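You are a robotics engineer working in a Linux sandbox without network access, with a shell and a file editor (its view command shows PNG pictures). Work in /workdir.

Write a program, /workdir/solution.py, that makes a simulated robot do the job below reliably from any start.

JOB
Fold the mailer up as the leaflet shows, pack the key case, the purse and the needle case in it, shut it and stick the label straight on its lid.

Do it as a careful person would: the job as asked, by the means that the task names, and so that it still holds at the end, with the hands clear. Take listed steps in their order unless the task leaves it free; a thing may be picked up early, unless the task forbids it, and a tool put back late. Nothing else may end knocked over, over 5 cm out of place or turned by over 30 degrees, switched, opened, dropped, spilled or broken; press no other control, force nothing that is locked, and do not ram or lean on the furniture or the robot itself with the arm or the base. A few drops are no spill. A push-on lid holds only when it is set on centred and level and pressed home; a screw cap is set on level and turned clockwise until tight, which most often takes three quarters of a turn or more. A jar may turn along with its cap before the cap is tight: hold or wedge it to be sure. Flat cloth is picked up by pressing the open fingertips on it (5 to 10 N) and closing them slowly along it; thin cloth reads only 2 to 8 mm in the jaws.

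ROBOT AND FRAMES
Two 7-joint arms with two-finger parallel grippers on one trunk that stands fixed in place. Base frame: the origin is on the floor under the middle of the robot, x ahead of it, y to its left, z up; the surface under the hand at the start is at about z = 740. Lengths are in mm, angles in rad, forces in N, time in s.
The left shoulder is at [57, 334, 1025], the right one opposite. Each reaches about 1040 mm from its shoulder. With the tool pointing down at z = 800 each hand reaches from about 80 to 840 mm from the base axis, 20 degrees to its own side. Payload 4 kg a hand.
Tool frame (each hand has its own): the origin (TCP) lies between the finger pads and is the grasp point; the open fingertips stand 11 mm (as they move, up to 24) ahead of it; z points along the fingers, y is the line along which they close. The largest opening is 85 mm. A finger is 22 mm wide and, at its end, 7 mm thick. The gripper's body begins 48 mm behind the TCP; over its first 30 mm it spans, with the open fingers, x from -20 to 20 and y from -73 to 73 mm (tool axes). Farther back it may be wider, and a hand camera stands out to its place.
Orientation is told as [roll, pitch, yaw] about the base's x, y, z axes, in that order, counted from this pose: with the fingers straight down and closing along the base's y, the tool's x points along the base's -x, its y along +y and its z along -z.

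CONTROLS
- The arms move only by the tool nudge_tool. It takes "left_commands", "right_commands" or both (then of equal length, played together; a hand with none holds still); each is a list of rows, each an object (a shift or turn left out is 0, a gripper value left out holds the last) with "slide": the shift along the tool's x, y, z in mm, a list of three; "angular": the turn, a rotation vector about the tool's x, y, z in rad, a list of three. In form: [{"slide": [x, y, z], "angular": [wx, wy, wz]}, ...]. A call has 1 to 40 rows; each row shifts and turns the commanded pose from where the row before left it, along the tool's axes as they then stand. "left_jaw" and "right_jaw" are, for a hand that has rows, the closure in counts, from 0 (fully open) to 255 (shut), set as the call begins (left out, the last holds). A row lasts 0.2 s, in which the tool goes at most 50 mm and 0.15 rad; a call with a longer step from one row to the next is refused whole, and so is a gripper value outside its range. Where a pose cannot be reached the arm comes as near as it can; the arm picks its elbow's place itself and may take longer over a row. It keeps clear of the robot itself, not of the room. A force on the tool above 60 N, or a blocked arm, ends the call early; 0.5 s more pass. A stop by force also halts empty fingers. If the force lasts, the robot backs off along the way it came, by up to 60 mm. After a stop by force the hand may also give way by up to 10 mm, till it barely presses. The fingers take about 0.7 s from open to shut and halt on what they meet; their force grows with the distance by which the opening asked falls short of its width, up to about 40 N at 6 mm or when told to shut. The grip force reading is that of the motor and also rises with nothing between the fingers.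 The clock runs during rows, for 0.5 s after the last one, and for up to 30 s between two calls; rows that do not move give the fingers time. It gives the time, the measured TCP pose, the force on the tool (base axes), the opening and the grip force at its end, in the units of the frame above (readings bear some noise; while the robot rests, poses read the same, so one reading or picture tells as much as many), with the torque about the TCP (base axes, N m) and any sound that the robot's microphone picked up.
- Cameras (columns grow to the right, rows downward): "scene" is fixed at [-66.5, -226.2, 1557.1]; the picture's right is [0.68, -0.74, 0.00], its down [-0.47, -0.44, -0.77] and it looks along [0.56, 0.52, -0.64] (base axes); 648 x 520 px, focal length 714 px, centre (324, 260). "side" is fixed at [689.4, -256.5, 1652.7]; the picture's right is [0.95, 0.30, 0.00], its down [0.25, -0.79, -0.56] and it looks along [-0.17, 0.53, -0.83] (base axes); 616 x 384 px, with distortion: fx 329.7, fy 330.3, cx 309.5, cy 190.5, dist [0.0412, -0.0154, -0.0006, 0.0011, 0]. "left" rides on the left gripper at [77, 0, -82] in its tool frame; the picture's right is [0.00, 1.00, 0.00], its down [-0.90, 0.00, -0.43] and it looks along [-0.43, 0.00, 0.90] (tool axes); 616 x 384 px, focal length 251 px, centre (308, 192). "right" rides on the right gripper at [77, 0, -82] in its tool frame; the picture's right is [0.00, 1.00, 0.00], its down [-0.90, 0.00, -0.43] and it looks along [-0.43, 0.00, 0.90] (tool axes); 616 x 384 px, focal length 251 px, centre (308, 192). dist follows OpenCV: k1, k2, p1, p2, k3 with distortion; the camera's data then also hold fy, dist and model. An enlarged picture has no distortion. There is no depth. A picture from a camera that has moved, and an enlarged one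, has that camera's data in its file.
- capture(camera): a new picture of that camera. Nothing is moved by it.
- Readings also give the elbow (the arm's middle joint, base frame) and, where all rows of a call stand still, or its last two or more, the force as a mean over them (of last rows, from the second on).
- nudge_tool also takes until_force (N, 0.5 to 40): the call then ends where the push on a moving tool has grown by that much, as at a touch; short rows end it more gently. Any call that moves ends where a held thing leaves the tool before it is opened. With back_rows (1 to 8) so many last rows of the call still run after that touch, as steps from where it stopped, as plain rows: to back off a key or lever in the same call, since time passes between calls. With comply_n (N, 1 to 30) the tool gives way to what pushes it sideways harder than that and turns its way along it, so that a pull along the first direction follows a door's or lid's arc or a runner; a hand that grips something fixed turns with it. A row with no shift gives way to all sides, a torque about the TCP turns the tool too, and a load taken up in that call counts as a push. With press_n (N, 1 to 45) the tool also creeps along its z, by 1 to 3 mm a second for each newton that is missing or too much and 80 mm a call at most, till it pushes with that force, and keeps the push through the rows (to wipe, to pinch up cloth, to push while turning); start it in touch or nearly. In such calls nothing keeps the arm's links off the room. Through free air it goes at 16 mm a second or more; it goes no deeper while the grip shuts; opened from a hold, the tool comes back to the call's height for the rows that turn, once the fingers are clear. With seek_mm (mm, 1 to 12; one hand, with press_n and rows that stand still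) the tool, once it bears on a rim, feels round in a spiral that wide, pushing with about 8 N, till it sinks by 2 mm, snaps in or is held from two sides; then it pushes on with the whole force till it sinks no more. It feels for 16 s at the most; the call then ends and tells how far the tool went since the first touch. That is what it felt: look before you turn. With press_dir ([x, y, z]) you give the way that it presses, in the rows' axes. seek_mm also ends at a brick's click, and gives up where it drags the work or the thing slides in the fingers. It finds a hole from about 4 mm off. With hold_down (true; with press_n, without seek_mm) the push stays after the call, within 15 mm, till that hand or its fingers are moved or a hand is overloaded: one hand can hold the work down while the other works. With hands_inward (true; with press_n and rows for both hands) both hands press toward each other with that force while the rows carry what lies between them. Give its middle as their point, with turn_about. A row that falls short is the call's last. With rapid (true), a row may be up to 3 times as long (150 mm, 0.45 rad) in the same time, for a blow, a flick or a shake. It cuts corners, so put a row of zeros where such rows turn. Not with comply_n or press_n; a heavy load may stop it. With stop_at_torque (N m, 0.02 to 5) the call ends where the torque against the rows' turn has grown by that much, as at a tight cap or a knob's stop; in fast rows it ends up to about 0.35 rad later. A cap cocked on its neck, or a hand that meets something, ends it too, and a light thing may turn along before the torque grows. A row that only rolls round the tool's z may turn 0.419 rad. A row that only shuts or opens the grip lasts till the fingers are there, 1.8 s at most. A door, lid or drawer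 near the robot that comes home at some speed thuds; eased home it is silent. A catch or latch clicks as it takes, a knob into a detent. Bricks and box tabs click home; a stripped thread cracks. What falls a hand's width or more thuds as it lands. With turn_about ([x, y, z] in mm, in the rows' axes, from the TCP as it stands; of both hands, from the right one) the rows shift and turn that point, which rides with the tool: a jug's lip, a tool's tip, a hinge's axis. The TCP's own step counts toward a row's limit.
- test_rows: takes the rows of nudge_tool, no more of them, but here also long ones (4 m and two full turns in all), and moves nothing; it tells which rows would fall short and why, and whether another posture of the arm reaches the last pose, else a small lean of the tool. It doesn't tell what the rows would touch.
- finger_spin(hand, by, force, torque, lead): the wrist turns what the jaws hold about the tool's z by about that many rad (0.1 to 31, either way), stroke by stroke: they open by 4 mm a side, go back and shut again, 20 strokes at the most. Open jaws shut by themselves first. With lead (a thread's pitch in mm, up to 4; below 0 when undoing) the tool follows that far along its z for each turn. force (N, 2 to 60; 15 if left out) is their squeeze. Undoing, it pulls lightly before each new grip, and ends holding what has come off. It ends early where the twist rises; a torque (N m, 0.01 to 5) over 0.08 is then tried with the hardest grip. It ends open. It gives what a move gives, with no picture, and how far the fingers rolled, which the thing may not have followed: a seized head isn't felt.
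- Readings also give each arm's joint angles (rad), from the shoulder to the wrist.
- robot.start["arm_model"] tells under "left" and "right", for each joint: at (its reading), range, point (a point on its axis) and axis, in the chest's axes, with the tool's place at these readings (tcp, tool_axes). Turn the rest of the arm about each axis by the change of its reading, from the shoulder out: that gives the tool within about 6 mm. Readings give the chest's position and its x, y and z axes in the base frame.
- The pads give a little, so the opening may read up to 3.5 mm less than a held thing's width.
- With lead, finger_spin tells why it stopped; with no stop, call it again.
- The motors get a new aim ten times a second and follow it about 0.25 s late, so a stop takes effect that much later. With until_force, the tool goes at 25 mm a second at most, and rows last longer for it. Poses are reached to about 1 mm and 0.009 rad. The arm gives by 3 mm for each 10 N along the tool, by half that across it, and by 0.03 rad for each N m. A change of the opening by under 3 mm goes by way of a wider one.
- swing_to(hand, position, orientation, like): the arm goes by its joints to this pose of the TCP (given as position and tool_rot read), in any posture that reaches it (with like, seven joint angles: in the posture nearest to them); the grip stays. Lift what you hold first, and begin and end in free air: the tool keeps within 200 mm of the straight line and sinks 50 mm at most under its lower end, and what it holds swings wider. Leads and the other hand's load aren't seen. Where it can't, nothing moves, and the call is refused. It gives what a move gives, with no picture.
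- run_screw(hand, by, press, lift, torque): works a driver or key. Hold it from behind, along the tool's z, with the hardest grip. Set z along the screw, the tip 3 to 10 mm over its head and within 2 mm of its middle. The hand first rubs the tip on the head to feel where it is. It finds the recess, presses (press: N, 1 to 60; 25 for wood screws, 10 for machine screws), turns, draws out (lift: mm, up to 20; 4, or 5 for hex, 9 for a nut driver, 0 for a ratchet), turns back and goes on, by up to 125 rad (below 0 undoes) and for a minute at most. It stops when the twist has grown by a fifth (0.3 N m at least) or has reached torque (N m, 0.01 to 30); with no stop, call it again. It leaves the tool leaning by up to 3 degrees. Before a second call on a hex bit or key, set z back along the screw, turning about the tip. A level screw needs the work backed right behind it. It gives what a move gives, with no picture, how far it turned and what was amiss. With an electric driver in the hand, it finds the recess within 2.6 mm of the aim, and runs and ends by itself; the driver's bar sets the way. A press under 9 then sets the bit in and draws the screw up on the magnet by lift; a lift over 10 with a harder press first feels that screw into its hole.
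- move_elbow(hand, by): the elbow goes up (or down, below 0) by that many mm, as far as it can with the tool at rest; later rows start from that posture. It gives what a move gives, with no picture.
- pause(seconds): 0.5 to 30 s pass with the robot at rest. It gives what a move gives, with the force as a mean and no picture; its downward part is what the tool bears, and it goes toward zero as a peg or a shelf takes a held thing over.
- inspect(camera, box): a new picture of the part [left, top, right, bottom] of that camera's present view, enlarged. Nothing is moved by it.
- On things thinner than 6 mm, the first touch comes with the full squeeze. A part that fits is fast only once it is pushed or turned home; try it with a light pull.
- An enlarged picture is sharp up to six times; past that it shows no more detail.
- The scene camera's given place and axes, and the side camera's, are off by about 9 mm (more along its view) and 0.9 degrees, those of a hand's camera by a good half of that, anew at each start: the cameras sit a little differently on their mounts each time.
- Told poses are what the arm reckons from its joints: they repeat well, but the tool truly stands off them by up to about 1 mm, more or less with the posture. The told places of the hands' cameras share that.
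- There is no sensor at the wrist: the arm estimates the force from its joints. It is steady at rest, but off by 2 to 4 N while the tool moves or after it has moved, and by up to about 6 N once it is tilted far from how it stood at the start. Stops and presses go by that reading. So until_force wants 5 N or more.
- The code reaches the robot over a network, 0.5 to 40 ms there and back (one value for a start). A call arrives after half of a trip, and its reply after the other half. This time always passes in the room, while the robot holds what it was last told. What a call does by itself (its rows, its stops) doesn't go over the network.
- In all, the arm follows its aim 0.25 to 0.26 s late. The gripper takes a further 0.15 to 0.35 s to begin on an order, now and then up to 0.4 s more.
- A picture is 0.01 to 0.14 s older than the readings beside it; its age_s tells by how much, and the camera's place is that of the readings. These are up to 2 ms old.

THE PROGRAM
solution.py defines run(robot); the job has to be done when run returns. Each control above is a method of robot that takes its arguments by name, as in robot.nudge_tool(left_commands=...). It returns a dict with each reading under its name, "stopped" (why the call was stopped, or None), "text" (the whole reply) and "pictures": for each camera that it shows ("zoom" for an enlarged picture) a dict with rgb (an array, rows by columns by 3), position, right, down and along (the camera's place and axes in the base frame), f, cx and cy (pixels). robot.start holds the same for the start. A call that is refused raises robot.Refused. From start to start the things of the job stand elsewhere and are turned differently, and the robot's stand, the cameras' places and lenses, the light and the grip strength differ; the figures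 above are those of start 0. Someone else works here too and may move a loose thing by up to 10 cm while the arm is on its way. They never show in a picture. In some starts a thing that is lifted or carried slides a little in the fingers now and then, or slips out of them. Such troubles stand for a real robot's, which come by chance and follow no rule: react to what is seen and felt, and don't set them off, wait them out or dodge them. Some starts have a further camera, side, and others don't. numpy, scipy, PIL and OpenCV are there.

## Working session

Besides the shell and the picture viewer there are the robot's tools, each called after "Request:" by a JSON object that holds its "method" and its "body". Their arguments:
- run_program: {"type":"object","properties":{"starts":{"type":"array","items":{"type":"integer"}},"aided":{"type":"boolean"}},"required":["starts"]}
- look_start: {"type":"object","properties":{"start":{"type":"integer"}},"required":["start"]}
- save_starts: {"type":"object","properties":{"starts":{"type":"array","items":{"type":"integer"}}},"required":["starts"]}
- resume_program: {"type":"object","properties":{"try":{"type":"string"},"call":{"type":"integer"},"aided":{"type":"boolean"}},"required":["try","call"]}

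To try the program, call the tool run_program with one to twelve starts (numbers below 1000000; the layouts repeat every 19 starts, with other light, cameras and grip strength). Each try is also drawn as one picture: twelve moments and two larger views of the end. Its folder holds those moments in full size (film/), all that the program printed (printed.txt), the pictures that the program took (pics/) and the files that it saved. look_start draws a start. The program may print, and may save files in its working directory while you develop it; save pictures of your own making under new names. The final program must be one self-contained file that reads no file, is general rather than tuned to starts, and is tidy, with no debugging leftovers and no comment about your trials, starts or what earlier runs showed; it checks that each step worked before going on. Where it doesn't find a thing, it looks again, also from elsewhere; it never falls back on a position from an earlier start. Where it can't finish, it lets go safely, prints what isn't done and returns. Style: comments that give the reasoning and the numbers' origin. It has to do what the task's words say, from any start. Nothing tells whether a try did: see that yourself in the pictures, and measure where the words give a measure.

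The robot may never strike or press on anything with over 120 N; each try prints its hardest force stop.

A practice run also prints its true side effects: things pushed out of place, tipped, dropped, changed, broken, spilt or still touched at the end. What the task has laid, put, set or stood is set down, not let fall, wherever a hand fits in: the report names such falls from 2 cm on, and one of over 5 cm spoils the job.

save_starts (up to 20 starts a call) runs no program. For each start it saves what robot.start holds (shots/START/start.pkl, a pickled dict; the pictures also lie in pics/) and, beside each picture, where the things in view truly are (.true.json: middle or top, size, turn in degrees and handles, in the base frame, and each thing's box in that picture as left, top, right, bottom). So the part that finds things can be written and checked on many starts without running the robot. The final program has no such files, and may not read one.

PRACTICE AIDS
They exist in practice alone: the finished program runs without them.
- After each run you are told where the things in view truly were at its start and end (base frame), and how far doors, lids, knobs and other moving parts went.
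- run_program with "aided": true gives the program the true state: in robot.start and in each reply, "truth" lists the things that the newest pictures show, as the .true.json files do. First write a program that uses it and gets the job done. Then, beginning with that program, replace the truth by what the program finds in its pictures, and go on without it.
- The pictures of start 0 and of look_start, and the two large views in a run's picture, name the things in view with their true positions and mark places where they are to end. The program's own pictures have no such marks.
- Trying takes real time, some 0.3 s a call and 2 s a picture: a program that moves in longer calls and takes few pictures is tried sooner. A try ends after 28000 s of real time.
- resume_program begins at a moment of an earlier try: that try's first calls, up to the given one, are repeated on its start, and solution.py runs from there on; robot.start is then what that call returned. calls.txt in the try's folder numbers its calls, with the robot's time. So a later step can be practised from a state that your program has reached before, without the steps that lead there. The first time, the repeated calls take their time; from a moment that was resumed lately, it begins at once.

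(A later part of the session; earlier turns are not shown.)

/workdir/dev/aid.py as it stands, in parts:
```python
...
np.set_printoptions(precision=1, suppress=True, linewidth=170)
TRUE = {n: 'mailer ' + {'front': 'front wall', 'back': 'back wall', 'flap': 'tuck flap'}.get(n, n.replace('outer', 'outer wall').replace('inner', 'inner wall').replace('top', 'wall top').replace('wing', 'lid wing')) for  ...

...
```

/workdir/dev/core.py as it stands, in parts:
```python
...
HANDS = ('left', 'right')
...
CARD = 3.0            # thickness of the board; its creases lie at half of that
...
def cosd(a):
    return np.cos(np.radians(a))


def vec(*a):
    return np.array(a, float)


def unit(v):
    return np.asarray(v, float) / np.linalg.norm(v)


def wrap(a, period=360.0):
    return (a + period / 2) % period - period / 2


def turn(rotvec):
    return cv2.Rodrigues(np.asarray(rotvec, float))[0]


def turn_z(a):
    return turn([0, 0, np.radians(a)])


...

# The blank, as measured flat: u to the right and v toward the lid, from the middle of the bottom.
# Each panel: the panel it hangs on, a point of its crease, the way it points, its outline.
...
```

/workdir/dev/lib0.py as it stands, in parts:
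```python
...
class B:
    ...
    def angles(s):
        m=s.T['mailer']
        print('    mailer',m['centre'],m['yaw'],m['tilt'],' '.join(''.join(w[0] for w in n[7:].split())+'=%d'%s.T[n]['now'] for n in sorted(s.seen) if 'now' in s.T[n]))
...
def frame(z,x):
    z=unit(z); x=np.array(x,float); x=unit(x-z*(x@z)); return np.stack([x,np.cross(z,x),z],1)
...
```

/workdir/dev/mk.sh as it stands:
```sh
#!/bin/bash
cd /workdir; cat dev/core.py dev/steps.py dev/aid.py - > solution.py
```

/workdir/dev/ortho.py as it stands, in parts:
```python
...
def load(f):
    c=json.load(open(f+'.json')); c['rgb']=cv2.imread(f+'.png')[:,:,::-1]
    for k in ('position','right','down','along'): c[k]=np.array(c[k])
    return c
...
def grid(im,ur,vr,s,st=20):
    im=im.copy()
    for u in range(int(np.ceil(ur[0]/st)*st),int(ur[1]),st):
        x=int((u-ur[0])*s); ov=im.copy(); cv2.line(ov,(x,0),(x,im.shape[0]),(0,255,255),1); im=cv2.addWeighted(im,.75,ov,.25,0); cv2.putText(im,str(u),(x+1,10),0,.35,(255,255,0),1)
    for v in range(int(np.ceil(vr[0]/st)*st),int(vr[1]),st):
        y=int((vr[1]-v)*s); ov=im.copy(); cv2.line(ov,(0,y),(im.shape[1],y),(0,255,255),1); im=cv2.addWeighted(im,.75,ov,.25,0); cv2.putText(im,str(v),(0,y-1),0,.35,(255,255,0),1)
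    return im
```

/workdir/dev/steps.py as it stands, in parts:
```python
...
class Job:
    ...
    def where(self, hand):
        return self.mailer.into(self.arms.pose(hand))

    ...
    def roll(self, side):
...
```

View /workdir/tmp/m.png

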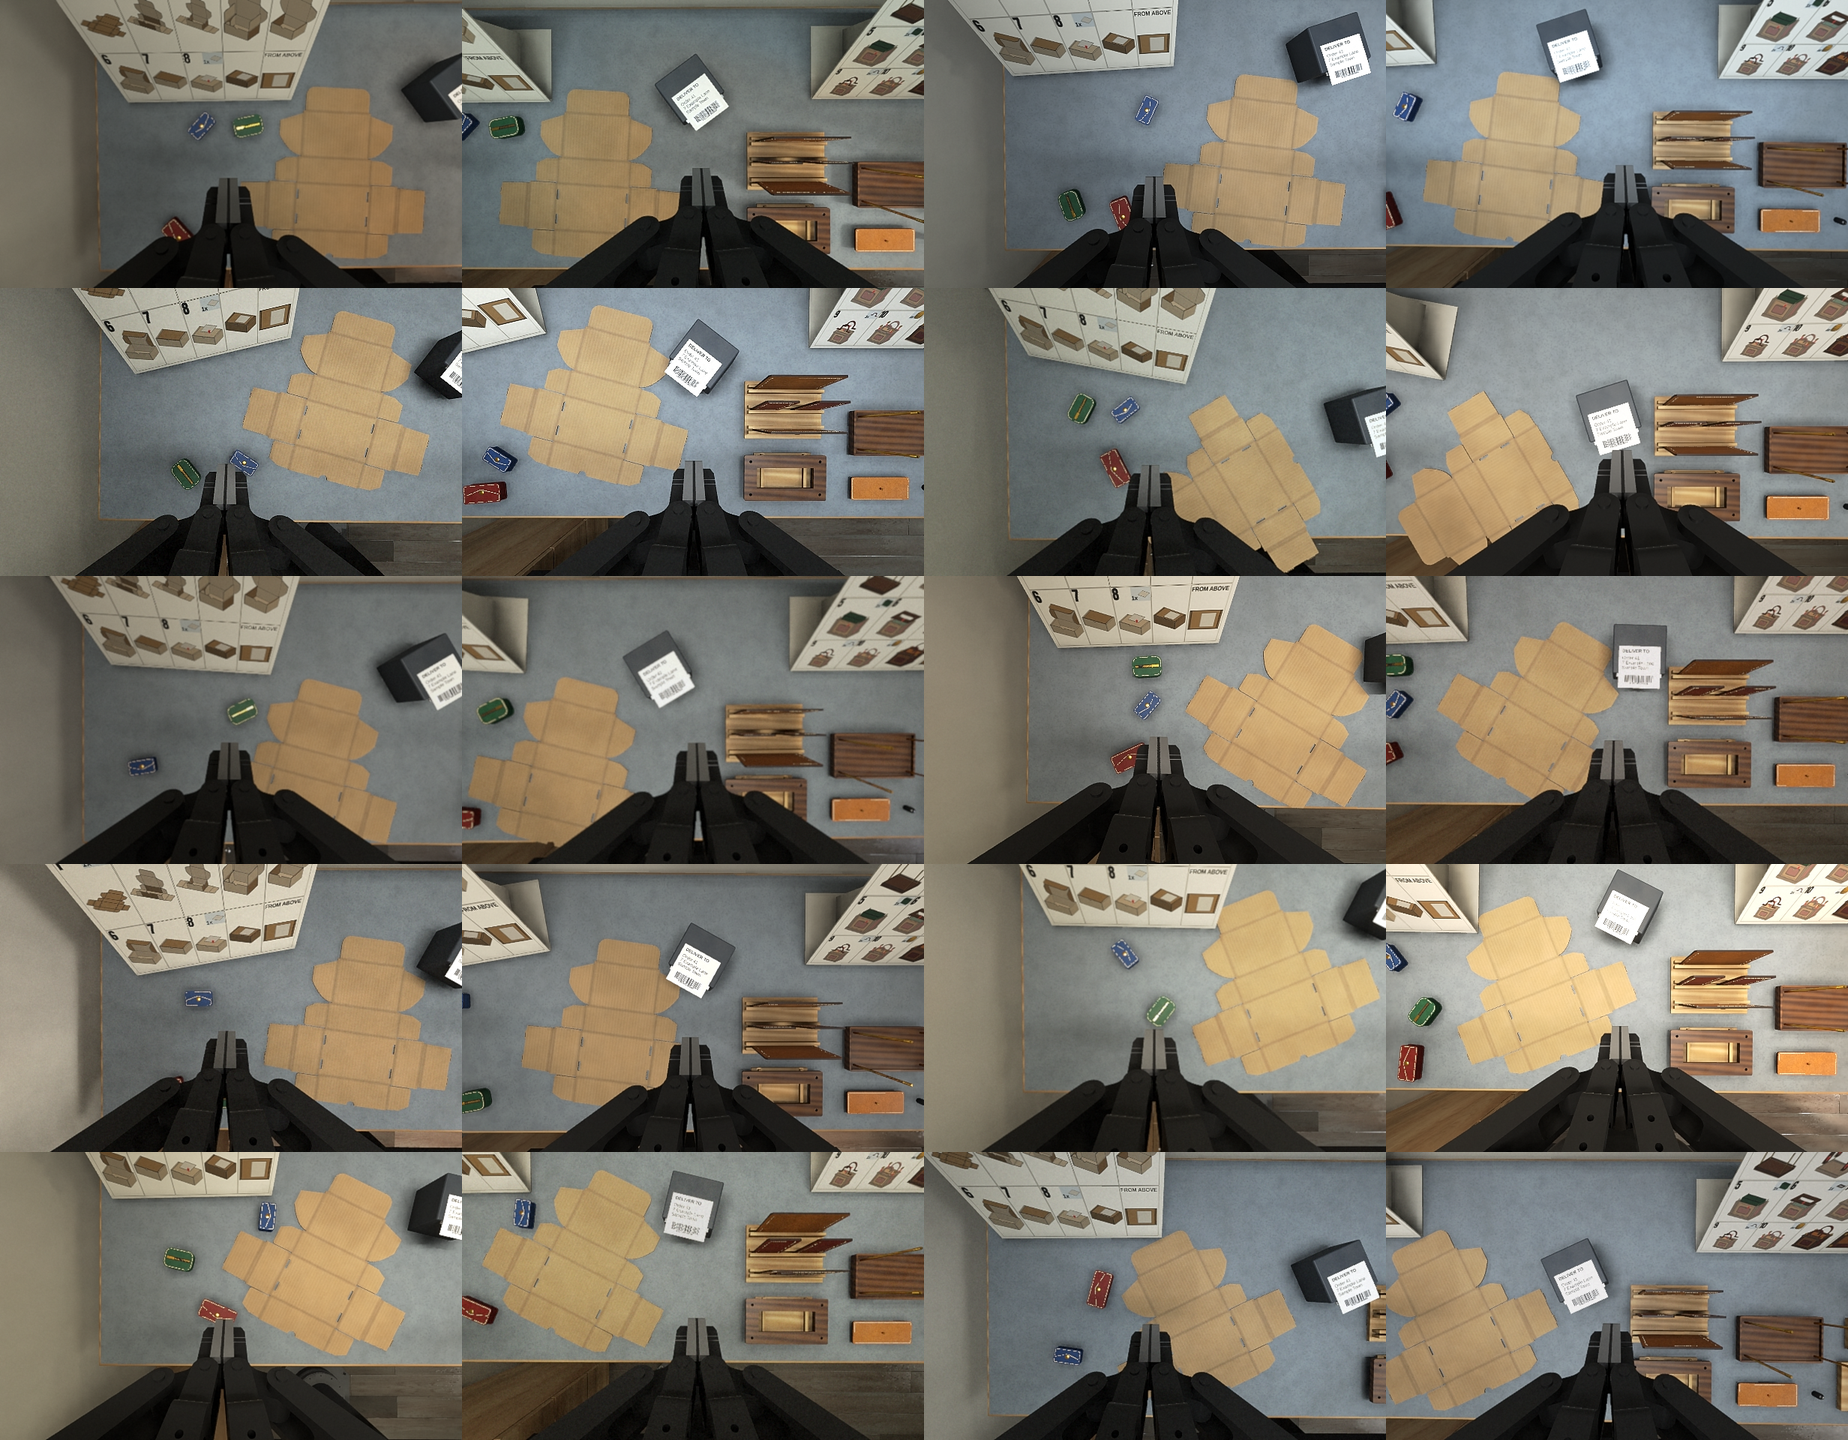

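```bash
mkdir -p /workdir/src && cd /workdir && python - <<'E'
s=open('dev/core.py').read()
i=s.index('# The blank, as measured flat')
open('src/a_motion.py','w').write(s[:i].rstrip()+'\n')
E
cat > src/b_model.py <<'E'


# ---------------------------------------------------------------------------- the things

TABLE = 740.0
# Length, width and height of the things to pack, the longest first.
ITEMS = {'key case': (95, 48, 17), 'purse': (76, 52, 18), 'needle case': (70, 40, 16)}
LABEL, LABEL_HEIGHT = 92.0, 75.0      # the label's side; it lies on top of its feeder


def both_sides(points):
    return points + [(-u, v) for u, v in points[::-1]]


# The blank, measured flat: u to the right and v toward the lid, from the middle of the bottom.
# Each panel: the panel it hangs on, a point of its crease, the way it points, its outline.
PANELS = {
    'bottom': (None, None, None, both_sides([(98.2, -61.4), (98.2, 61.4)])),
    'front': ('bottom', (0, -61.4), (0, -1), both_sides(
        [(0.1, -119.5), (7.8, -122.7), (11, -130.5), (95, -130.5), (95, -61.4)])),
    'back': ('bottom', (0, 61.4), (0, 1), both_sides([(95, 61.4), (95, 130.2)])),
    'lid': ('back', (0, 130.2), (0, 1), both_sides([(87, 130.2), (87, 249.6)])),
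    'flap': ('lid', (0, 249.6), (0, 1), both_sides(
        [(82.5, 249.6), (82.5, 289), (79.5, 300), (71.5, 308.5), (60, 311.5)])),
}
EAR = [(95, 65), (148.5, 65), (152.5, 69), (152.5, 113.5), (127.5, 127), (95, 128.3)]
SIDE_PANELS = {
    'outer': ('bottom', 98.2, [(98.2, -63.5), (167.3, -63.5), (167.3, 63.5), (98.2, 63.5)]),
    'top': ('outer', 167.3, [(167.3, -59.5), (174.1, -59.5), (174.1, 59.5), (167.3, 59.5)]),
    'inner': ('top', 174.1, [(174.1, -59.5), (242, -56.5), (242, -44), (245, -44), (245, -22), (242, -22),
                             (242, 22), (245, 22), (245, 44), (242, 44), (242, 56.5), (174.1, 59.5)]),
    'front ear': ('front', 95, [(u, -v) for u, v in EAR[::-1]]),
    'back ear': ('back', 95, EAR),
    'wing': ('lid', 87, [(87, 132), (103, 136), (125, 151), (140, 167), (149, 184), (149, 224), (87, 246)]),
}
SIDE = {'left': -1, 'right': 1}
OTHER = {'left': 'right', 'right': 'left'}
END = {'front': -1, 'back': 1}
PANELS.update({
    f'{side} {name}': (parent if parent in PANELS else f'{side} {parent}', (s * crease, 0), (s, 0),
                       [(s * u, v) for u, v in outline][::s])
    for side, s in SIDE.items() for name, (parent, crease, outline) in SIDE_PANELS.items()})


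def panel_frames(angles):
    """For each panel, the turn and shift that take its flat outline to its folded place."""
    frames = {'bottom': (np.eye(3), vec(0, 0, CARD / 2))}
    for name, (parent, point, way, _) in PANELS.items():
        if parent:
            fold = turn(np.radians(angles.get(name, 0.0)) * vec(way[1], -way[0], 0))
            axes, shift = frames[parent]
            point = vec(*point, 0)
            frames[name] = axes @ fold, shift + axes @ (point - fold @ point)
    return frames


def along_outline(outline, spacing):
    """Points along an anticlockwise outline, and the outward direction at each."""
    corners = np.array([(u, v, 0) for u, v in outline], float)
    points, outward = [], []
    for a, b in zip(corners, np.roll(corners, -1, 0)):
        count = int(round(np.linalg.norm(b - a) / spacing))
        points += [a + (b - a) * (i + 0.5) / count for i in range(count)]
        outward += [np.cross(unit(b - a), [0, 0, 1])] * count
    return np.array(points), np.array(outward)


def rectangle(u0, u1, v0, v1):
    return [(u0, v0), (u1, v0), (u1, v1), (u0, v1)]


def flat_map():
    """The number of the panel at each mm of the flat blank, -1 beside it; the middle is at 320, 320."""
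    numbers = np.full((640, 640), -1, np.int16)
    for k, panel in enumerate(PANELS.values()):
        cv2.fillPoly(numbers, [np.int32((np.array(panel[3]) + 320) * 16)], k, shift=4)
    return numbers


FLAT_MAP = flat_map()
RIMS = [along_outline(panel[3], 6) for panel in PANELS.values()]
RIM_PANEL = np.concatenate([np.full(len(points), k) for k, (points, _) in enumerate(RIMS)])
RIM_POINTS, RIM_OUTWARD = (np.vstack(part) for part in zip(*RIMS))


class Place:
    """A level frame: a point and a turn about the upright, in degrees."""

    def __init__(self, x, y, yaw, z=TABLE):
        self.centre, self.yaw = vec(x, y, z), float(yaw)

    def way(self, direction):
        return np.asarray(direction, float) @ turn_z(self.yaw).T

    def point(self, points):
        return self.centre + self.way(points)

    def local(self, points):
        return (points - self.centre) @ turn_z(self.yaw)

    def out(self, pose):
        """A pose in this frame, given in the robot's."""
        pose = np.asarray(pose, float)
        return np.r_[self.point(pose[:3]), self.way([*pose[3:5], 0])[:2], pose[5] + self.yaw]

    def into(self, pose):
        return np.r_[self.local(pose[:3]), (vec(*pose[3:5], 0) @ turn_z(self.yaw))[:2], pose[5] - self.yaw]


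class Mailer(Place):
    """Where the mailer is believed to lie and how far each crease is folded, in degrees."""

    def __init__(self, x, y, yaw):
        super().__init__(x, y, yaw)
        self.angles = {name: 0.0 for name in PANELS if name != 'bottom'}

    def frames(self):
        axes, shifts = (np.array(part) for part in zip(*panel_frames(self.angles).values()))
        return turn_z(self.yaw) @ axes, self.point(shifts)

    def rim(self):
        """Points along the panels' edges and creases, in the robot's frame."""
        axes, shifts = self.frames()
        return np.einsum('nij,nj->ni', axes[RIM_PANEL], RIM_POINTS) + shifts[RIM_PANEL]

    def first_met(self, eye, points):
        """The number of the first panel on the sight line through each point, -1 for none."""
        nearest, met = np.full(len(points), np.inf), np.full(len(points), -1)
        for k, (axes, shift) in enumerate(zip(*self.frames())):
            start, rays = (eye - shift) @ axes, (points - eye) @ axes
            reach = -start[2] / np.where(rays[:, 2] == 0, 1e-9, rays[:, 2])
            u, v = np.clip(start[:2] + reach[:, None] * rays[:, :2] + 320.5, 0, 639).astype(int).T
            hit = (reach > 0) & (reach < nearest) & (FLAT_MAP[v, u] == k)
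            nearest[hit], met[hit] = reach[hit], k
        return met

    def seen_edges(self, eye):
        """The rim points that show as edges from `eye`.

        Gives their numbers, the shift from the middle of the board to its outline, the
        direction across each edge, and whether more card lies behind it.
        """
        axes, points = self.frames()[0], self.rim()
        normal, outward = axes[RIM_PANEL, :, 2], np.einsum('nij,nj->ni', axes[RIM_PANEL], RIM_OUTWARD)
        across = np.cross(points - eye, np.cross(normal, outward))
        size = np.linalg.norm(across, axis=1)
        across *= (np.where(dot(across, outward) < 0, -1, 1) / size)[:, None]
        distance = np.linalg.norm(points - eye, axis=1)
        behind = self.first_met(eye, points + across * (2.5 + 0.01 * distance)[:, None])
        alike = (behind >= 0) & (np.abs(dot(axes[behind, :, 2], normal)) > cosd(20))
        shown = (self.first_met(eye, points - 2 * outward) == RIM_PANEL) & ~alike & (size > 0.4 * distance)
        shift = normal * (np.sign(dot(normal, across)) * CARD / 2)[:, None]
        return np.flatnonzero(shown), shift[shown], across[shown], behind[shown] >= 0
E
python - <<'E'
s=open('/workdir/src/a_motion.py').read()
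s=s.replace('''def wrap(a''','''def dot(a, b):
    return (a * b).sum(-1)


def wrap(a''')
open('/workdir/src/a_motion.py','w').write(s)
E
cat > src/c_vision.py <<'E'


# ---------------------------------------------------------------------------- seeing

CELL = 4.0            # maps of the table have cells of this size; rows go with y, columns with x
GRID = np.stack(np.meshgrid(np.arange(120, 1080, CELL), np.arange(-480, 960, CELL)), -1)


def ramp(value, low, high):
    return np.clip((value - low) / (high - low), 0, 1)


def disc(radius):
    return cv2.getStructuringElement(cv2.MORPH_ELLIPSE, (2 * radius + 1,) * 2)


class Camera:
    """What has been learnt about a hand camera: how it sits on its mount, and the table's colour in it."""

    def __init__(self):
        self.mount = np.zeros(6)      # shift in mm and turn in degrees, in its own axes
        self.table = None


class View:
    """A picture. Colours are logarithms less the table's, which cancels the cast and most shading."""

    def __init__(self, picture, camera, opening):
        self.camera, self.f, self.middle = camera, picture['f'], vec(picture['cx'], picture['cy']) - 0.5
        self.told = vec(*picture['position']), np.array([picture[k] for k in ('right', 'down', 'along')], float).T
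        red, green, blue = np.moveaxis(np.log(picture['rgb'].astype(np.float32) + 8), -1, 0)
        colours = np.dstack([(red + green + blue) / 3, red - blue, green - (red + blue) / 2])
        colours = cv2.GaussianBlur(colours, (0, 0), 0.7)
        self.shown = self.beside_fingers(colours.shape[:2], opening)
        if camera.table is None:
            # Table and card fill most of the work area, and the table is the cooler of the two.
            area = (np.abs(GRID - (600, 300)) < (200, 330)).all(-1) & (self.from_above(self.shown, 0) > 0.99)
            sample = self.from_above(colours, 0)[area]
            camera.table = np.median(sample[sample[:, 1] < np.percentile(sample[:, 1], 45)], 0)
        self.colours = colours - camera.table
        self.light, self.warm, self.green = np.moveaxis(self.colours, -1, 0)

    def beside_fingers(self, shape, opening):
        """1 where the camera's own fingers are not in the picture."""
        shown = np.ones(shape, np.float32)
        for s in (-1, 1):
            tip, row = 1.6 * opening / 2 * (1 + opening / 850), 222 + 20 * (opening / 85) ** 2.2
            outline = [(tip - 6, row), (tip + 22, row), (tip + 36, row + 14), (tip + 42, row + 58),
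                       (tip + 85, row + 58), (tip + 260, 384), (0, 384), (0, 370), (tip - 12, 345)]
            cv2.fillPoly(shown, [np.int32([(self.middle[0] + s * a, b) for a, b in outline])], 0)
        return shown

    def eye(self):
        return self.told[0] + self.told[1] @ self.camera.mount[:3]

    def pixels(self, points):
        local = (points - self.eye()) @ (self.told[1] @ turn(np.radians(self.camera.mount[3:])))
        return self.middle + self.f * local[..., :2] / np.maximum(local[..., 2:], 1e-3)

    def sample(self, image, pixels):
        return cv2.remap(np.float32(image), np.float32(np.clip(pixels, -1e4, 1e4)), None, cv2.INTER_LINEAR)

    def from_above(self, image, height, grid=GRID):
        """The image laid out on a level plane so high over the table."""
        return self.sample(image, self.pixels(np.dstack([grid, np.full(grid.shape[:2], TABLE + height)])))

    def across(self, points, across, reach):
        """Colours on short lines across edges, a pixel apart, with the lines' directions in the picture."""
        at = self.pixels(points)
        normal = self.pixels(points + across) - at
        normal /= np.linalg.norm(normal, axis=1, keepdims=True) + 1e-9
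        lines = at[:, None] + np.arange(-reach, reach + 1)[:, None] * normal[:, None]
        return self.sample(self.colours, lines), self.sample(self.shown, lines) > 0.99, normal


def is_card(colours):
    # Card is 0.55 warmer than the table; red leather is as warm, but lacks 0.3 of green.
    return ramp(colours[..., 1], 0.18, 0.38) * ramp(colours[..., 2], -0.2, -0.1)


def is_item(name, colours):
    """1 on the red key case, the green purse or the blue needle case: half way from the table's colour to its."""
    warm, green = colours[..., 1], colours[..., 2]
    return {'key case': np.minimum(ramp(-green, 0.06, 0.18), ramp(warm, 0.2, 0.4)),
            'purse': ramp(green, 0.1, 0.22),
            'needle case': ramp(-warm, 0.16, 0.32)}[name]


def mosaic(views, measure, height, grid=GRID):
    """The mean of a measure over all views, as a map, and where any of them shows it."""
    total = sum(view.from_above(measure(view.colours) * view.shown, height, grid) for view in views)
    count = sum(view.from_above(view.shown, height, grid) for view in views)
    return total / np.maximum(count, 0.5), count > 0.5


def stamp(outlines, yaw, radius, cell=CELL):
    """Outlines, turned by yaw, filled on a square whose middle is their origin."""
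    half = int(radius / cell)
    image = np.zeros((2 * half + 1,) * 2, np.uint8)
    for outline in outlines:
        cv2.fillPoly(image, [np.int32((np.array(outline) @ turn_z(yaw)[:2, :2].T / cell + half) * 16)], 1, shift=4)
    return image


def best_match(image, pattern, yaws, height=0.0, grid=GRID):
    """The place where pattern(yaw) fits the map best, and how well."""
    best = -np.inf, None
    for yaw in yaws:
        scores = cv2.filter2D(np.float32(image), -1, np.float32(pattern(yaw)), borderType=cv2.BORDER_CONSTANT)
        row, column = np.unravel_index(scores.argmax(), scores.shape)
        if scores[row, column] > best[0]:
            best = scores[row, column], Place(*grid[row, column], yaw, TABLE + height)
    return best


def against_ring(inside, width):
    """A pattern that gives the mean inside a shape less the mean on a ring round it."""
    ring = cv2.dilate(inside, disc(width)) - inside
    return inside / inside.sum() - ring / ring.sum()


def strongest(response):
    """For each line, the offset of its strongest response, to a part of a pixel, and that response."""
    reach = response.shape[1] // 2
    rows = np.arange(len(response))
    best = 1 + (response - 0.15 * (np.arange(-reach, reach + 1) / reach) ** 2)[:, 1:-1].argmax(1)
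    before, peak, after = (response[rows, best + k] for k in (-1, 0, 1))
    part = np.clip((after - before) / np.maximum(2 * (2 * peak - before - after), 1e-3), -0.5, 0.5)
    return best - reach + part, peak


def settle(numbers, spread, apply, project, match, reaches):
    """Adjusts a model's numbers till its edges lie on those in the pictures (robust least squares).

    apply(numbers) sets the model, project() gives its points' pixels, and match(reach) gives for the
    points in sight their numbers, their edges' normals, how far off the real edges lie, and weights.
    """
    first, spread = np.array(numbers, float), np.asarray(spread, float)
    numbers = first.copy()
    for reach in reaches:
        apply(numbers)
        index, normal, miss, weight = match(reach)
        base, slopes = project()[index], []
        for step in 0.01 * np.eye(len(numbers)):
            apply(numbers + step)
            slopes.append(dot(project()[index] - base, normal) / 0.01)
        slopes, change = np.array(slopes), np.zeros(len(numbers))
        for scale in np.geomspace(reach / 2, 0.7, 6):
            weighted = slopes * weight / (1 + ((change @ slopes - miss) / scale) ** 2) ** 2
            change = np.linalg.solve(weighted @ slopes.T + np.diag(spread ** -2.0),
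                                     weighted @ miss + (first - numbers) / spread ** 2)
        numbers += change
    apply(numbers)


def card_edges(mailer, view, reach):
    """How well an edge of card shows at each offset across each of the mailer's edges in sight."""
    index, shift, across, on_card = mailer.seen_edges(view.eye())
    colours, shown, normal = view.across(mailer.rim()[index] + shift, across, reach + 2)
    inside, outside = (colours[:, :-4] + colours[:, 1:-3]) / 2, (colours[:, 3:-1] + colours[:, 4:]) / 2
    shown = shown[:, :-4] & shown[:, 4:]
    step = np.where(on_card[:, None], np.abs(inside - outside)[..., 0] / 0.35 * is_card(outside),
                    (inside - outside)[..., 1] / 0.45)
    return index, normal, np.tanh(np.maximum(step, 0)) * is_card(colours[:, :-4]) * shown, colours, shown, on_card


def fit_mailer(mailer, views, loose, cameras=(), reaches=(8, 5, 3, 2)):
    """Fits the mailer to the pictures. `loose` is {'place' or a crease: how far off it may be}."""
    creases = [name for name in loose if name != 'place']

    def apply(numbers):
        mailer.centre[:2], mailer.yaw = numbers[:2], numbers[2]
        mailer.angles.update(zip(creases, numbers[3:]))
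        for camera, mount in zip(cameras, numbers[3 + len(creases):].reshape(-1, 6)):
            camera.mount = mount.copy()

    def match(reach):
        parts = []
        for k, view in enumerate(views):
            index, normal, response, _, _, on_card = card_edges(mailer, view, reach + 1)
            miss, strength = strongest(response)
            parts.append((index + k * len(RIM_PANEL), normal, miss, ramp(strength, 0.25, 0.6) * np.where(on_card, 0.3, 1)))
        return [np.concatenate(part) for part in zip(*parts)]

    place = loose.get('place', 0.01)
    # The mounts are told to be off by about 5 mm and half a degree.
    settle(np.r_[mailer.centre[:2], mailer.yaw, [mailer.angles[name] for name in creases],
                 np.ravel([camera.mount for camera in cameras])],
           [place, place, place / 2] + [loose[name] for name in creases] + ([3] * 3 + [0.3] * 3) * len(cameras),
           apply, lambda: np.vstack([view.pixels(mailer.rim()) for view in views]), match, reaches)


def find_blank(views):
    """The flat blank, wherever it lies in the views, or None."""
    outlines = [panel[3] for panel in PANELS.values()]
    card, seen = mosaic(views, is_card, CARD)
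    score, place = best_match((card - 0.5) * seen, lambda yaw: against_ring(stamp(outlines, yaw, 350), 5),
                              range(-180, 180, 3))
    if score < 0.45:
        return None
    mailer = Mailer(*place.centre[:2], place.yaw)
    fit_mailer(mailer, views, {'place': 20})
    mailer.score = score
    return mailer
E
cat > dev/lib.py <<'E'
import json,glob,numpy as np,cv2,sys,time
exec(''.join(open(f).read() for f in sorted(glob.glob('/workdir/src/[a-d]_*.py'))))
np.set_printoptions(precision=1,suppress=True,linewidth=200)
def pic(f):
    c=json.load(open(f+'.json')); c['rgb']=np.ascontiguousarray(cv2.imread(f+'.png')[:,:,::-1]); return c
def view(f,cam,w=None):
    c=pic(f); v=View(c,cam,c.get('w',0) if w is None else w); v.rgb=c['rgb']; v.meta=c; return v
def true_pose(T):
    "blank pose from the hinges' pivots"
    t=T['mailer']; yaw=t['yaw']; P=[];Q=[]
    for n,(par,pt,way,_) in PANELS.items():
        k='mailer '+{'front':'front wall','back':'back wall','flap':'tuck flap'}.get(n,n.replace('outer','outer wall').replace('inner','inner wall').replace('top','wall top').replace('wing','lid wing'))
        if k in T and 'ear' not in n and 'wing' not in n and pt: P.append(pt);Q.append(T[k]['pivot'][:2])
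    P=np.array(P+[(0,0)],float);Q=np.array(Q+[t['centre'][:2]]); p=P-P.mean(0);q=Q-Q.mean(0)
    a=np.degrees(np.arctan2((p[:,0]*q[:,1]-p[:,1]*q[:,0]).sum(),(p*q).sum())); return np.r_[Q.mean(0)-turn_z(a)[:2,:2]@P.mean(0),a]
def draw(m,v,s=2):
    im=cv2.resize(v.rgb,None,fx=s,fy=s,interpolation=cv2.INTER_CUBIC); i,sh,ac,on=m.seen_edges(v.eye())
    for p,o in zip(v.pixels(m.rim()[i]+sh),on):
        if np.abs(p).max()<2000: cv2.circle(im,tuple(np.int32((p+.5)*s)),1,(255,0,255) if o else (0,255,0),-1)
    cs,_=cv2.findContours(np.uint8(cv2.resize(v.shown,None,fx=s,fy=s)<.5),0,1); cv2.drawContours(im,cs,-1,(255,255,0),1)
    return im
def sheet(ims,cols,name='/workdir/tmp/m.png'):
    ims=list(ims)+[0*ims[0]]*(-len(ims)%cols); cv2.imwrite(name,np.vstack([np.hstack(ims[i:i+cols]) for i in range(0,len(ims),cols)])[:,:,::-1])
E
cat > tmp/t1.py <<'E'
exec(open('/workdir/dev/lib.py').read())
for n in (0,2,4,7,8,9,10,13,15,17):
    out=[]
    for sets in (('AC','AC'),('ABC','ACD'),('EFG','EF'),('ABCEFG','ACDEF')):
        C={h:Camera() for h in HANDS}; t0=time.time()
        for h in HANDS: view(f'runs/062_start{n}/A_{h}',C[h])
        V=[view(f'runs/062_start{n}/{v}_{h}',C[h]) for h,s in zip(HANDS,sets) for v in s]
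        T=pic(f'runs/062_start{n}/M_right')['truth']; tp=true_pose(T)
        m=find_blank(V); e0=np.r_[m.centre[:2],m.yaw]-tp
        fit_mailer(m,V,{'place':20},list(C.values()))
        e=np.r_[m.centre[:2],m.yaw]-tp
        print(n,'%.2f'%m.score,e0,e,*[np.r_[C[h].mount[:3],10*C[h].mount[3:]] for h in HANDS],'%.1fs'%(time.time()-t0))
    if n==4: sheet([draw(m,V[i]) for i in (2,4,9,10)],2)
E
python tmp/t1.py
```

```text
0 0.86 [ 2.7  4.8 -0.1] [-0.7 -1.1  0.1] [ 1.4 -5.1  5.2 -0.1  3.5  4.9] [-7.1 -0.  -1.   3.9  0.5  1.4] 0.9s
0 0.84 [-4.3 -0.4  0.7] [-1.2 -1.   0. ] [ 1.1 -5.5  4.9 -0.3  3.6  5.6] [-5.2 -1.2 -0.9  3.8 -0.6  1.4] 1.1s
0 0.84 [-7.   0.1  0.4] [-0.8 -0.7  0.2] [ 1.9 -4.2  5.   0.8  3.   3.3] [-4.  -0.9 -0.6  3.1 -1.7 -0.8] 1.0s
0 0.84 [-5.  -0.7  0.7] [-0.7 -0.8  0. ] [ 1.  -4.5  5.2  0.6  3.8  5.3] [-5.   0.  -0.7  4.6 -0.9  1.5] 1.4s
2 0.81 [ 2.8  1.8 -1.1] [-0.8  0.5 -0.1] [ 1.3 -5.4 -0.9  0.2  1.7  0.3] [-4.4  1.2 -1.5  0.9 -3.8 -1.4] 0.9s
2 0.81 [-2.2 -4.6  0.1] [-0.9  0.4 -0.1] [ 0.4 -5.8 -1.   0.3  2.2  0.3] [-4.   0.4 -1.4  0.4 -3.9 -1.6] 1.1s
2 0.83 [-4.8  2.7 -0.7] [-0.8  0.7 -0.1] [ 0.5 -5.2 -1.5  0.3  1.8  0.8] [-3.3  1.6 -1.   0.9 -5.5 -1.8] 1.0s
2 0.81 [-2.5  2.  -0.4] [-0.7  0.3 -0. ] [ 0.4 -5.4 -1.3  0.5  2.3  0.1] [-4.6  2.2 -1.   1.8 -3.6 -2. ] 1.4s
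4 0.87 [-2.  -1.1  0. ] [ 0.  -0.1 -0.1] [ 2.5 -4.9 -1.6  4.5 -0.  -1. ] [-0.2 -4.  -3.4 -2.2  0.4  2. ] 0.9s
4 0.88 [-1.8 -0.8 -0. ] [ 0.  -0.5 -0.1] [ 2.7 -4.  -2.1  5.6 -0.1 -1.1] [ 0.1 -5.7 -2.8 -4.   0.1  1.7] 1.1s
4 0.90 [-0.3 -0.  -0. ] [-0.1 -0.2 -0. ] [ 3.1 -4.6 -2.3  4.3 -0.8 -1.3] [ 1.3 -2.  -2.4  0.1 -2.5  1.1] 1.0s
4 0.89 [-1.  -0.8 -0.1] [-0.1 -0.3 -0. ] [ 2.7 -3.4 -2.1  6.2 -0.1 -1. ] [-0.5 -3.8 -3.1 -2.1  0.6  1.6] 1.5s
7 0.66 [ 6.2 -4.9 -0.2] [0.  0.1 0.1] [ 0.7 -4.4  1.   3.8 -0.6  5.4] [-2.4  5.4 10.5 -0.2 -7.2  2.8] 1.0s
7 0.64 [ 3.3 -5.9  0.3] [-0.  -0.1  0.1] [ 0.9 -4.2  0.8  4.2 -0.8  5.4] [-2.9  4.9 10.7 -0.3 -6.9  3. ] 1.1s
7 0.63 [-6.9  0.9  0.9] [-1.1 -1.1  0.6] [ 3.3 -6.3  0.5  1.8 -1.8 -0.1] [-3.5  6.6 12.8  2.3 -5.4 -2.9] 1.0s
7 0.63 [-1.7 -7.6  0.6] [-0.4 -0.3 -0. ] [ 3.  -5.1 -0.1  3.3 -2.5  6.3] [-2.3  5.4 11.6 -0.1 -7.5  3. ] 1.5s
8 0.83 [ 2.6 -0.7 -0. ] [ 1.   0.6 -0.2] [ 4.6  0.6 -1.2  2.5 -2.9 -1.3] [-2.5  1.4 -0.6 -3.5  1.   5.6] 0.9s
8 0.83 [ 1.1 -1.1 -0.1] [-0.  -0.6  0.1] [ 2.1  0.9 -3.   4.2 -0.9 -1.5] [-2.   0.5 -0.5 -3.9  1.   3.6] 1.0s
8 0.84 [-1.  -1.2  0.1] [-0.2  0.3 -0.2] [ 1.5  1.3 -3.   4.1 -1.5  0.7] [-3.7  0.4 -1.5 -3.9  4.2  5.2] 1.0s
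8 0.83 [-0.9 -1.4  0.1] [-0.  -0.2  0. ] [ 0.7  2.4 -2.9  6.   0.4 -1. ] [-1.8 -0.4 -0.6 -4.8  1.1  4.2] 1.3s
9 0.82 [-1.6 -2.2  0. ] [ 0.6  0.1 -0. ] [-2.6  5.   2.2  2.  -3.  -6.9] [ 1.8  1.3  2.  -0.8  0.9  0. ] 0.9s
9 0.82 [ 2.4  3.  -0.2] [ 0.5  0.  -0. ] [-2.1  4.9  2.1  1.8 -3.2 -7. ] [ 2.1  0.3  2.1 -1.7  0.6 -0.1] 1.0s
9 0.86 [ 4.  -2.9  0.1] [ 0.5 -0.2  0.2] [-1.3  3.1  2.2 -0.5 -3.8 -8.4] [ 2.   3.5  2.2  1.3  0.7 -1.3] 0.9s
9 0.84 [ 2.5 -1.6  0.3] [ 0.6 -0.   0. ] [-1.7  4.   2.3  0.7 -3.5 -7.2] [2.1 2.9 2.2 0.8 0.6 0. ] 1.3s
10 0.88 [-2.2  2.3  0.1] [-0.8 -0.3 -0. ] [ 3.3  0.2 -4.8 -1.9 -5.3 -3.6] [ 1.8 -2.1 -9.8  1.7  6.1  1.5] 0.8s
10 0.88 [-2.   2.5  0. ] [-0.9 -0.2 -0.1] [ 3.3 -0.1 -4.8 -2.2 -5.3 -3.4] [ 1.8 -3.2 -9.8  0.7  6.2  1.5] 1.0s
10 0.92 [ 1.1  0.6 -0. ] [-0.7  0.4 -0.1] [ 2.4 -0.2 -3.6 -2.6 -4.1 -2.5] [ 4.7 -3.9 -8.3  0.2  1.3  0.4] 0.9s
10 0.90 [-0.2  1.1 -0.2] [-0.7  0.1 -0.1] [ 3.7 -0.4 -4.  -2.8 -5.5 -3.3] [ 0.7 -4.5 -9.4 -0.8  6.9  1.8] 1.3s
13 0.90 [ 2.1 -0.   0.1] [ 0.8 -0.6 -0.1] [ 1.2  1.5  2.9 -1.6 -1.2  0.7] [ -0.9  -0.5 -11.2  -2.2  -5.7   0.4] 0.9s
13 0.89 [ 1.8  0.6 -0. ] [ 1.  -0.5 -0.1] [ 1.1  1.2  3.1 -1.8 -1.2  0.4] [ -1.5  -0.  -11.3  -1.7  -5.3   1.1] 1.0s
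13 0.90 [ 1.5 -1.6  0.3] [ 0.5 -0.1  0.2] [ 0.3  3.2  3.9 -0.1  0.3 -2.7] [ -2.1   0.6 -10.7  -1.7  -3.6  -3. ] 1.0s
13 0.89 [ 1.8  0.4 -0. ] [ 0.7 -0.1 -0.1] [ 0.8  2.6  3.5 -0.6 -1.1  0.6] [ -1.6   0.6 -11.2  -1.3  -5.2   0.7] 1.3s
15 0.90 [-2.8  1.9  0.2] [ 0.8  0.5 -0.1] [ 3.6  0.1 -0.2  4.8 -1.8  1.4] [-1.8  0.3 -4.2 -1.8 -1.2  0.3] 0.9s
15 0.91 [-1.3  0.6 -0.3] [ 0.9  0.3 -0.1] [ 4.   1.3 -0.6  6.3 -1.9  1.1] [-1.6 -0.3 -3.9 -2.3 -1.4  0.4] 1.0s
15 0.93 [ 0.6  1.5 -0.6] [0.4 0.4 0.3] [ 2.3  0.4 -0.1  4.2  1.2  0.2] [-1.9  1.5 -3.4 -0.4 -0.8 -2.6] 1.0s
15 0.91 [-1.2  1.2 -0.2] [ 0.7  0.3 -0. ] [ 4.7  1.9 -0.2  6.6 -2.5  1.5] [-2.   1.4 -3.8 -0.7 -1.1  0. ] 1.4s
17 0.87 [-0.1 -3.3 -0.3] [-1.2 -0.8  0.1] [ 4.3 -2.9 -5.6 -3.   1.4 -4.5] [ 3.4 -2.3 -2.2  3.9 -1.9 -7.1] 0.9s
17 0.88 [-1.2 -1.8 -0.3] [-1.1 -1.2  0.1] [ 3.6 -4.  -6.  -4.   1.8 -4.7] [ 3.4 -2.3 -1.9  4.  -1.9 -7.3] 1.0s
17 0.90 [-0.7 -1.2  0.5] [-1.7 -1.2  0.5] [-0.  -4.6 -6.5 -4.8  6.3 -7.8] [ 0.7 -0.2 -2.2  6.9  3.  -9.8] 0.9s
17 0.89 [-1.8 -2.2 -0. ] [-1.2 -0.9  0.2] [ 2.1 -4.9 -5.9 -4.9  2.9 -4.7] [ 4.4 -1.  -2.5  5.6 -2.6 -7.3] 1.3s
```

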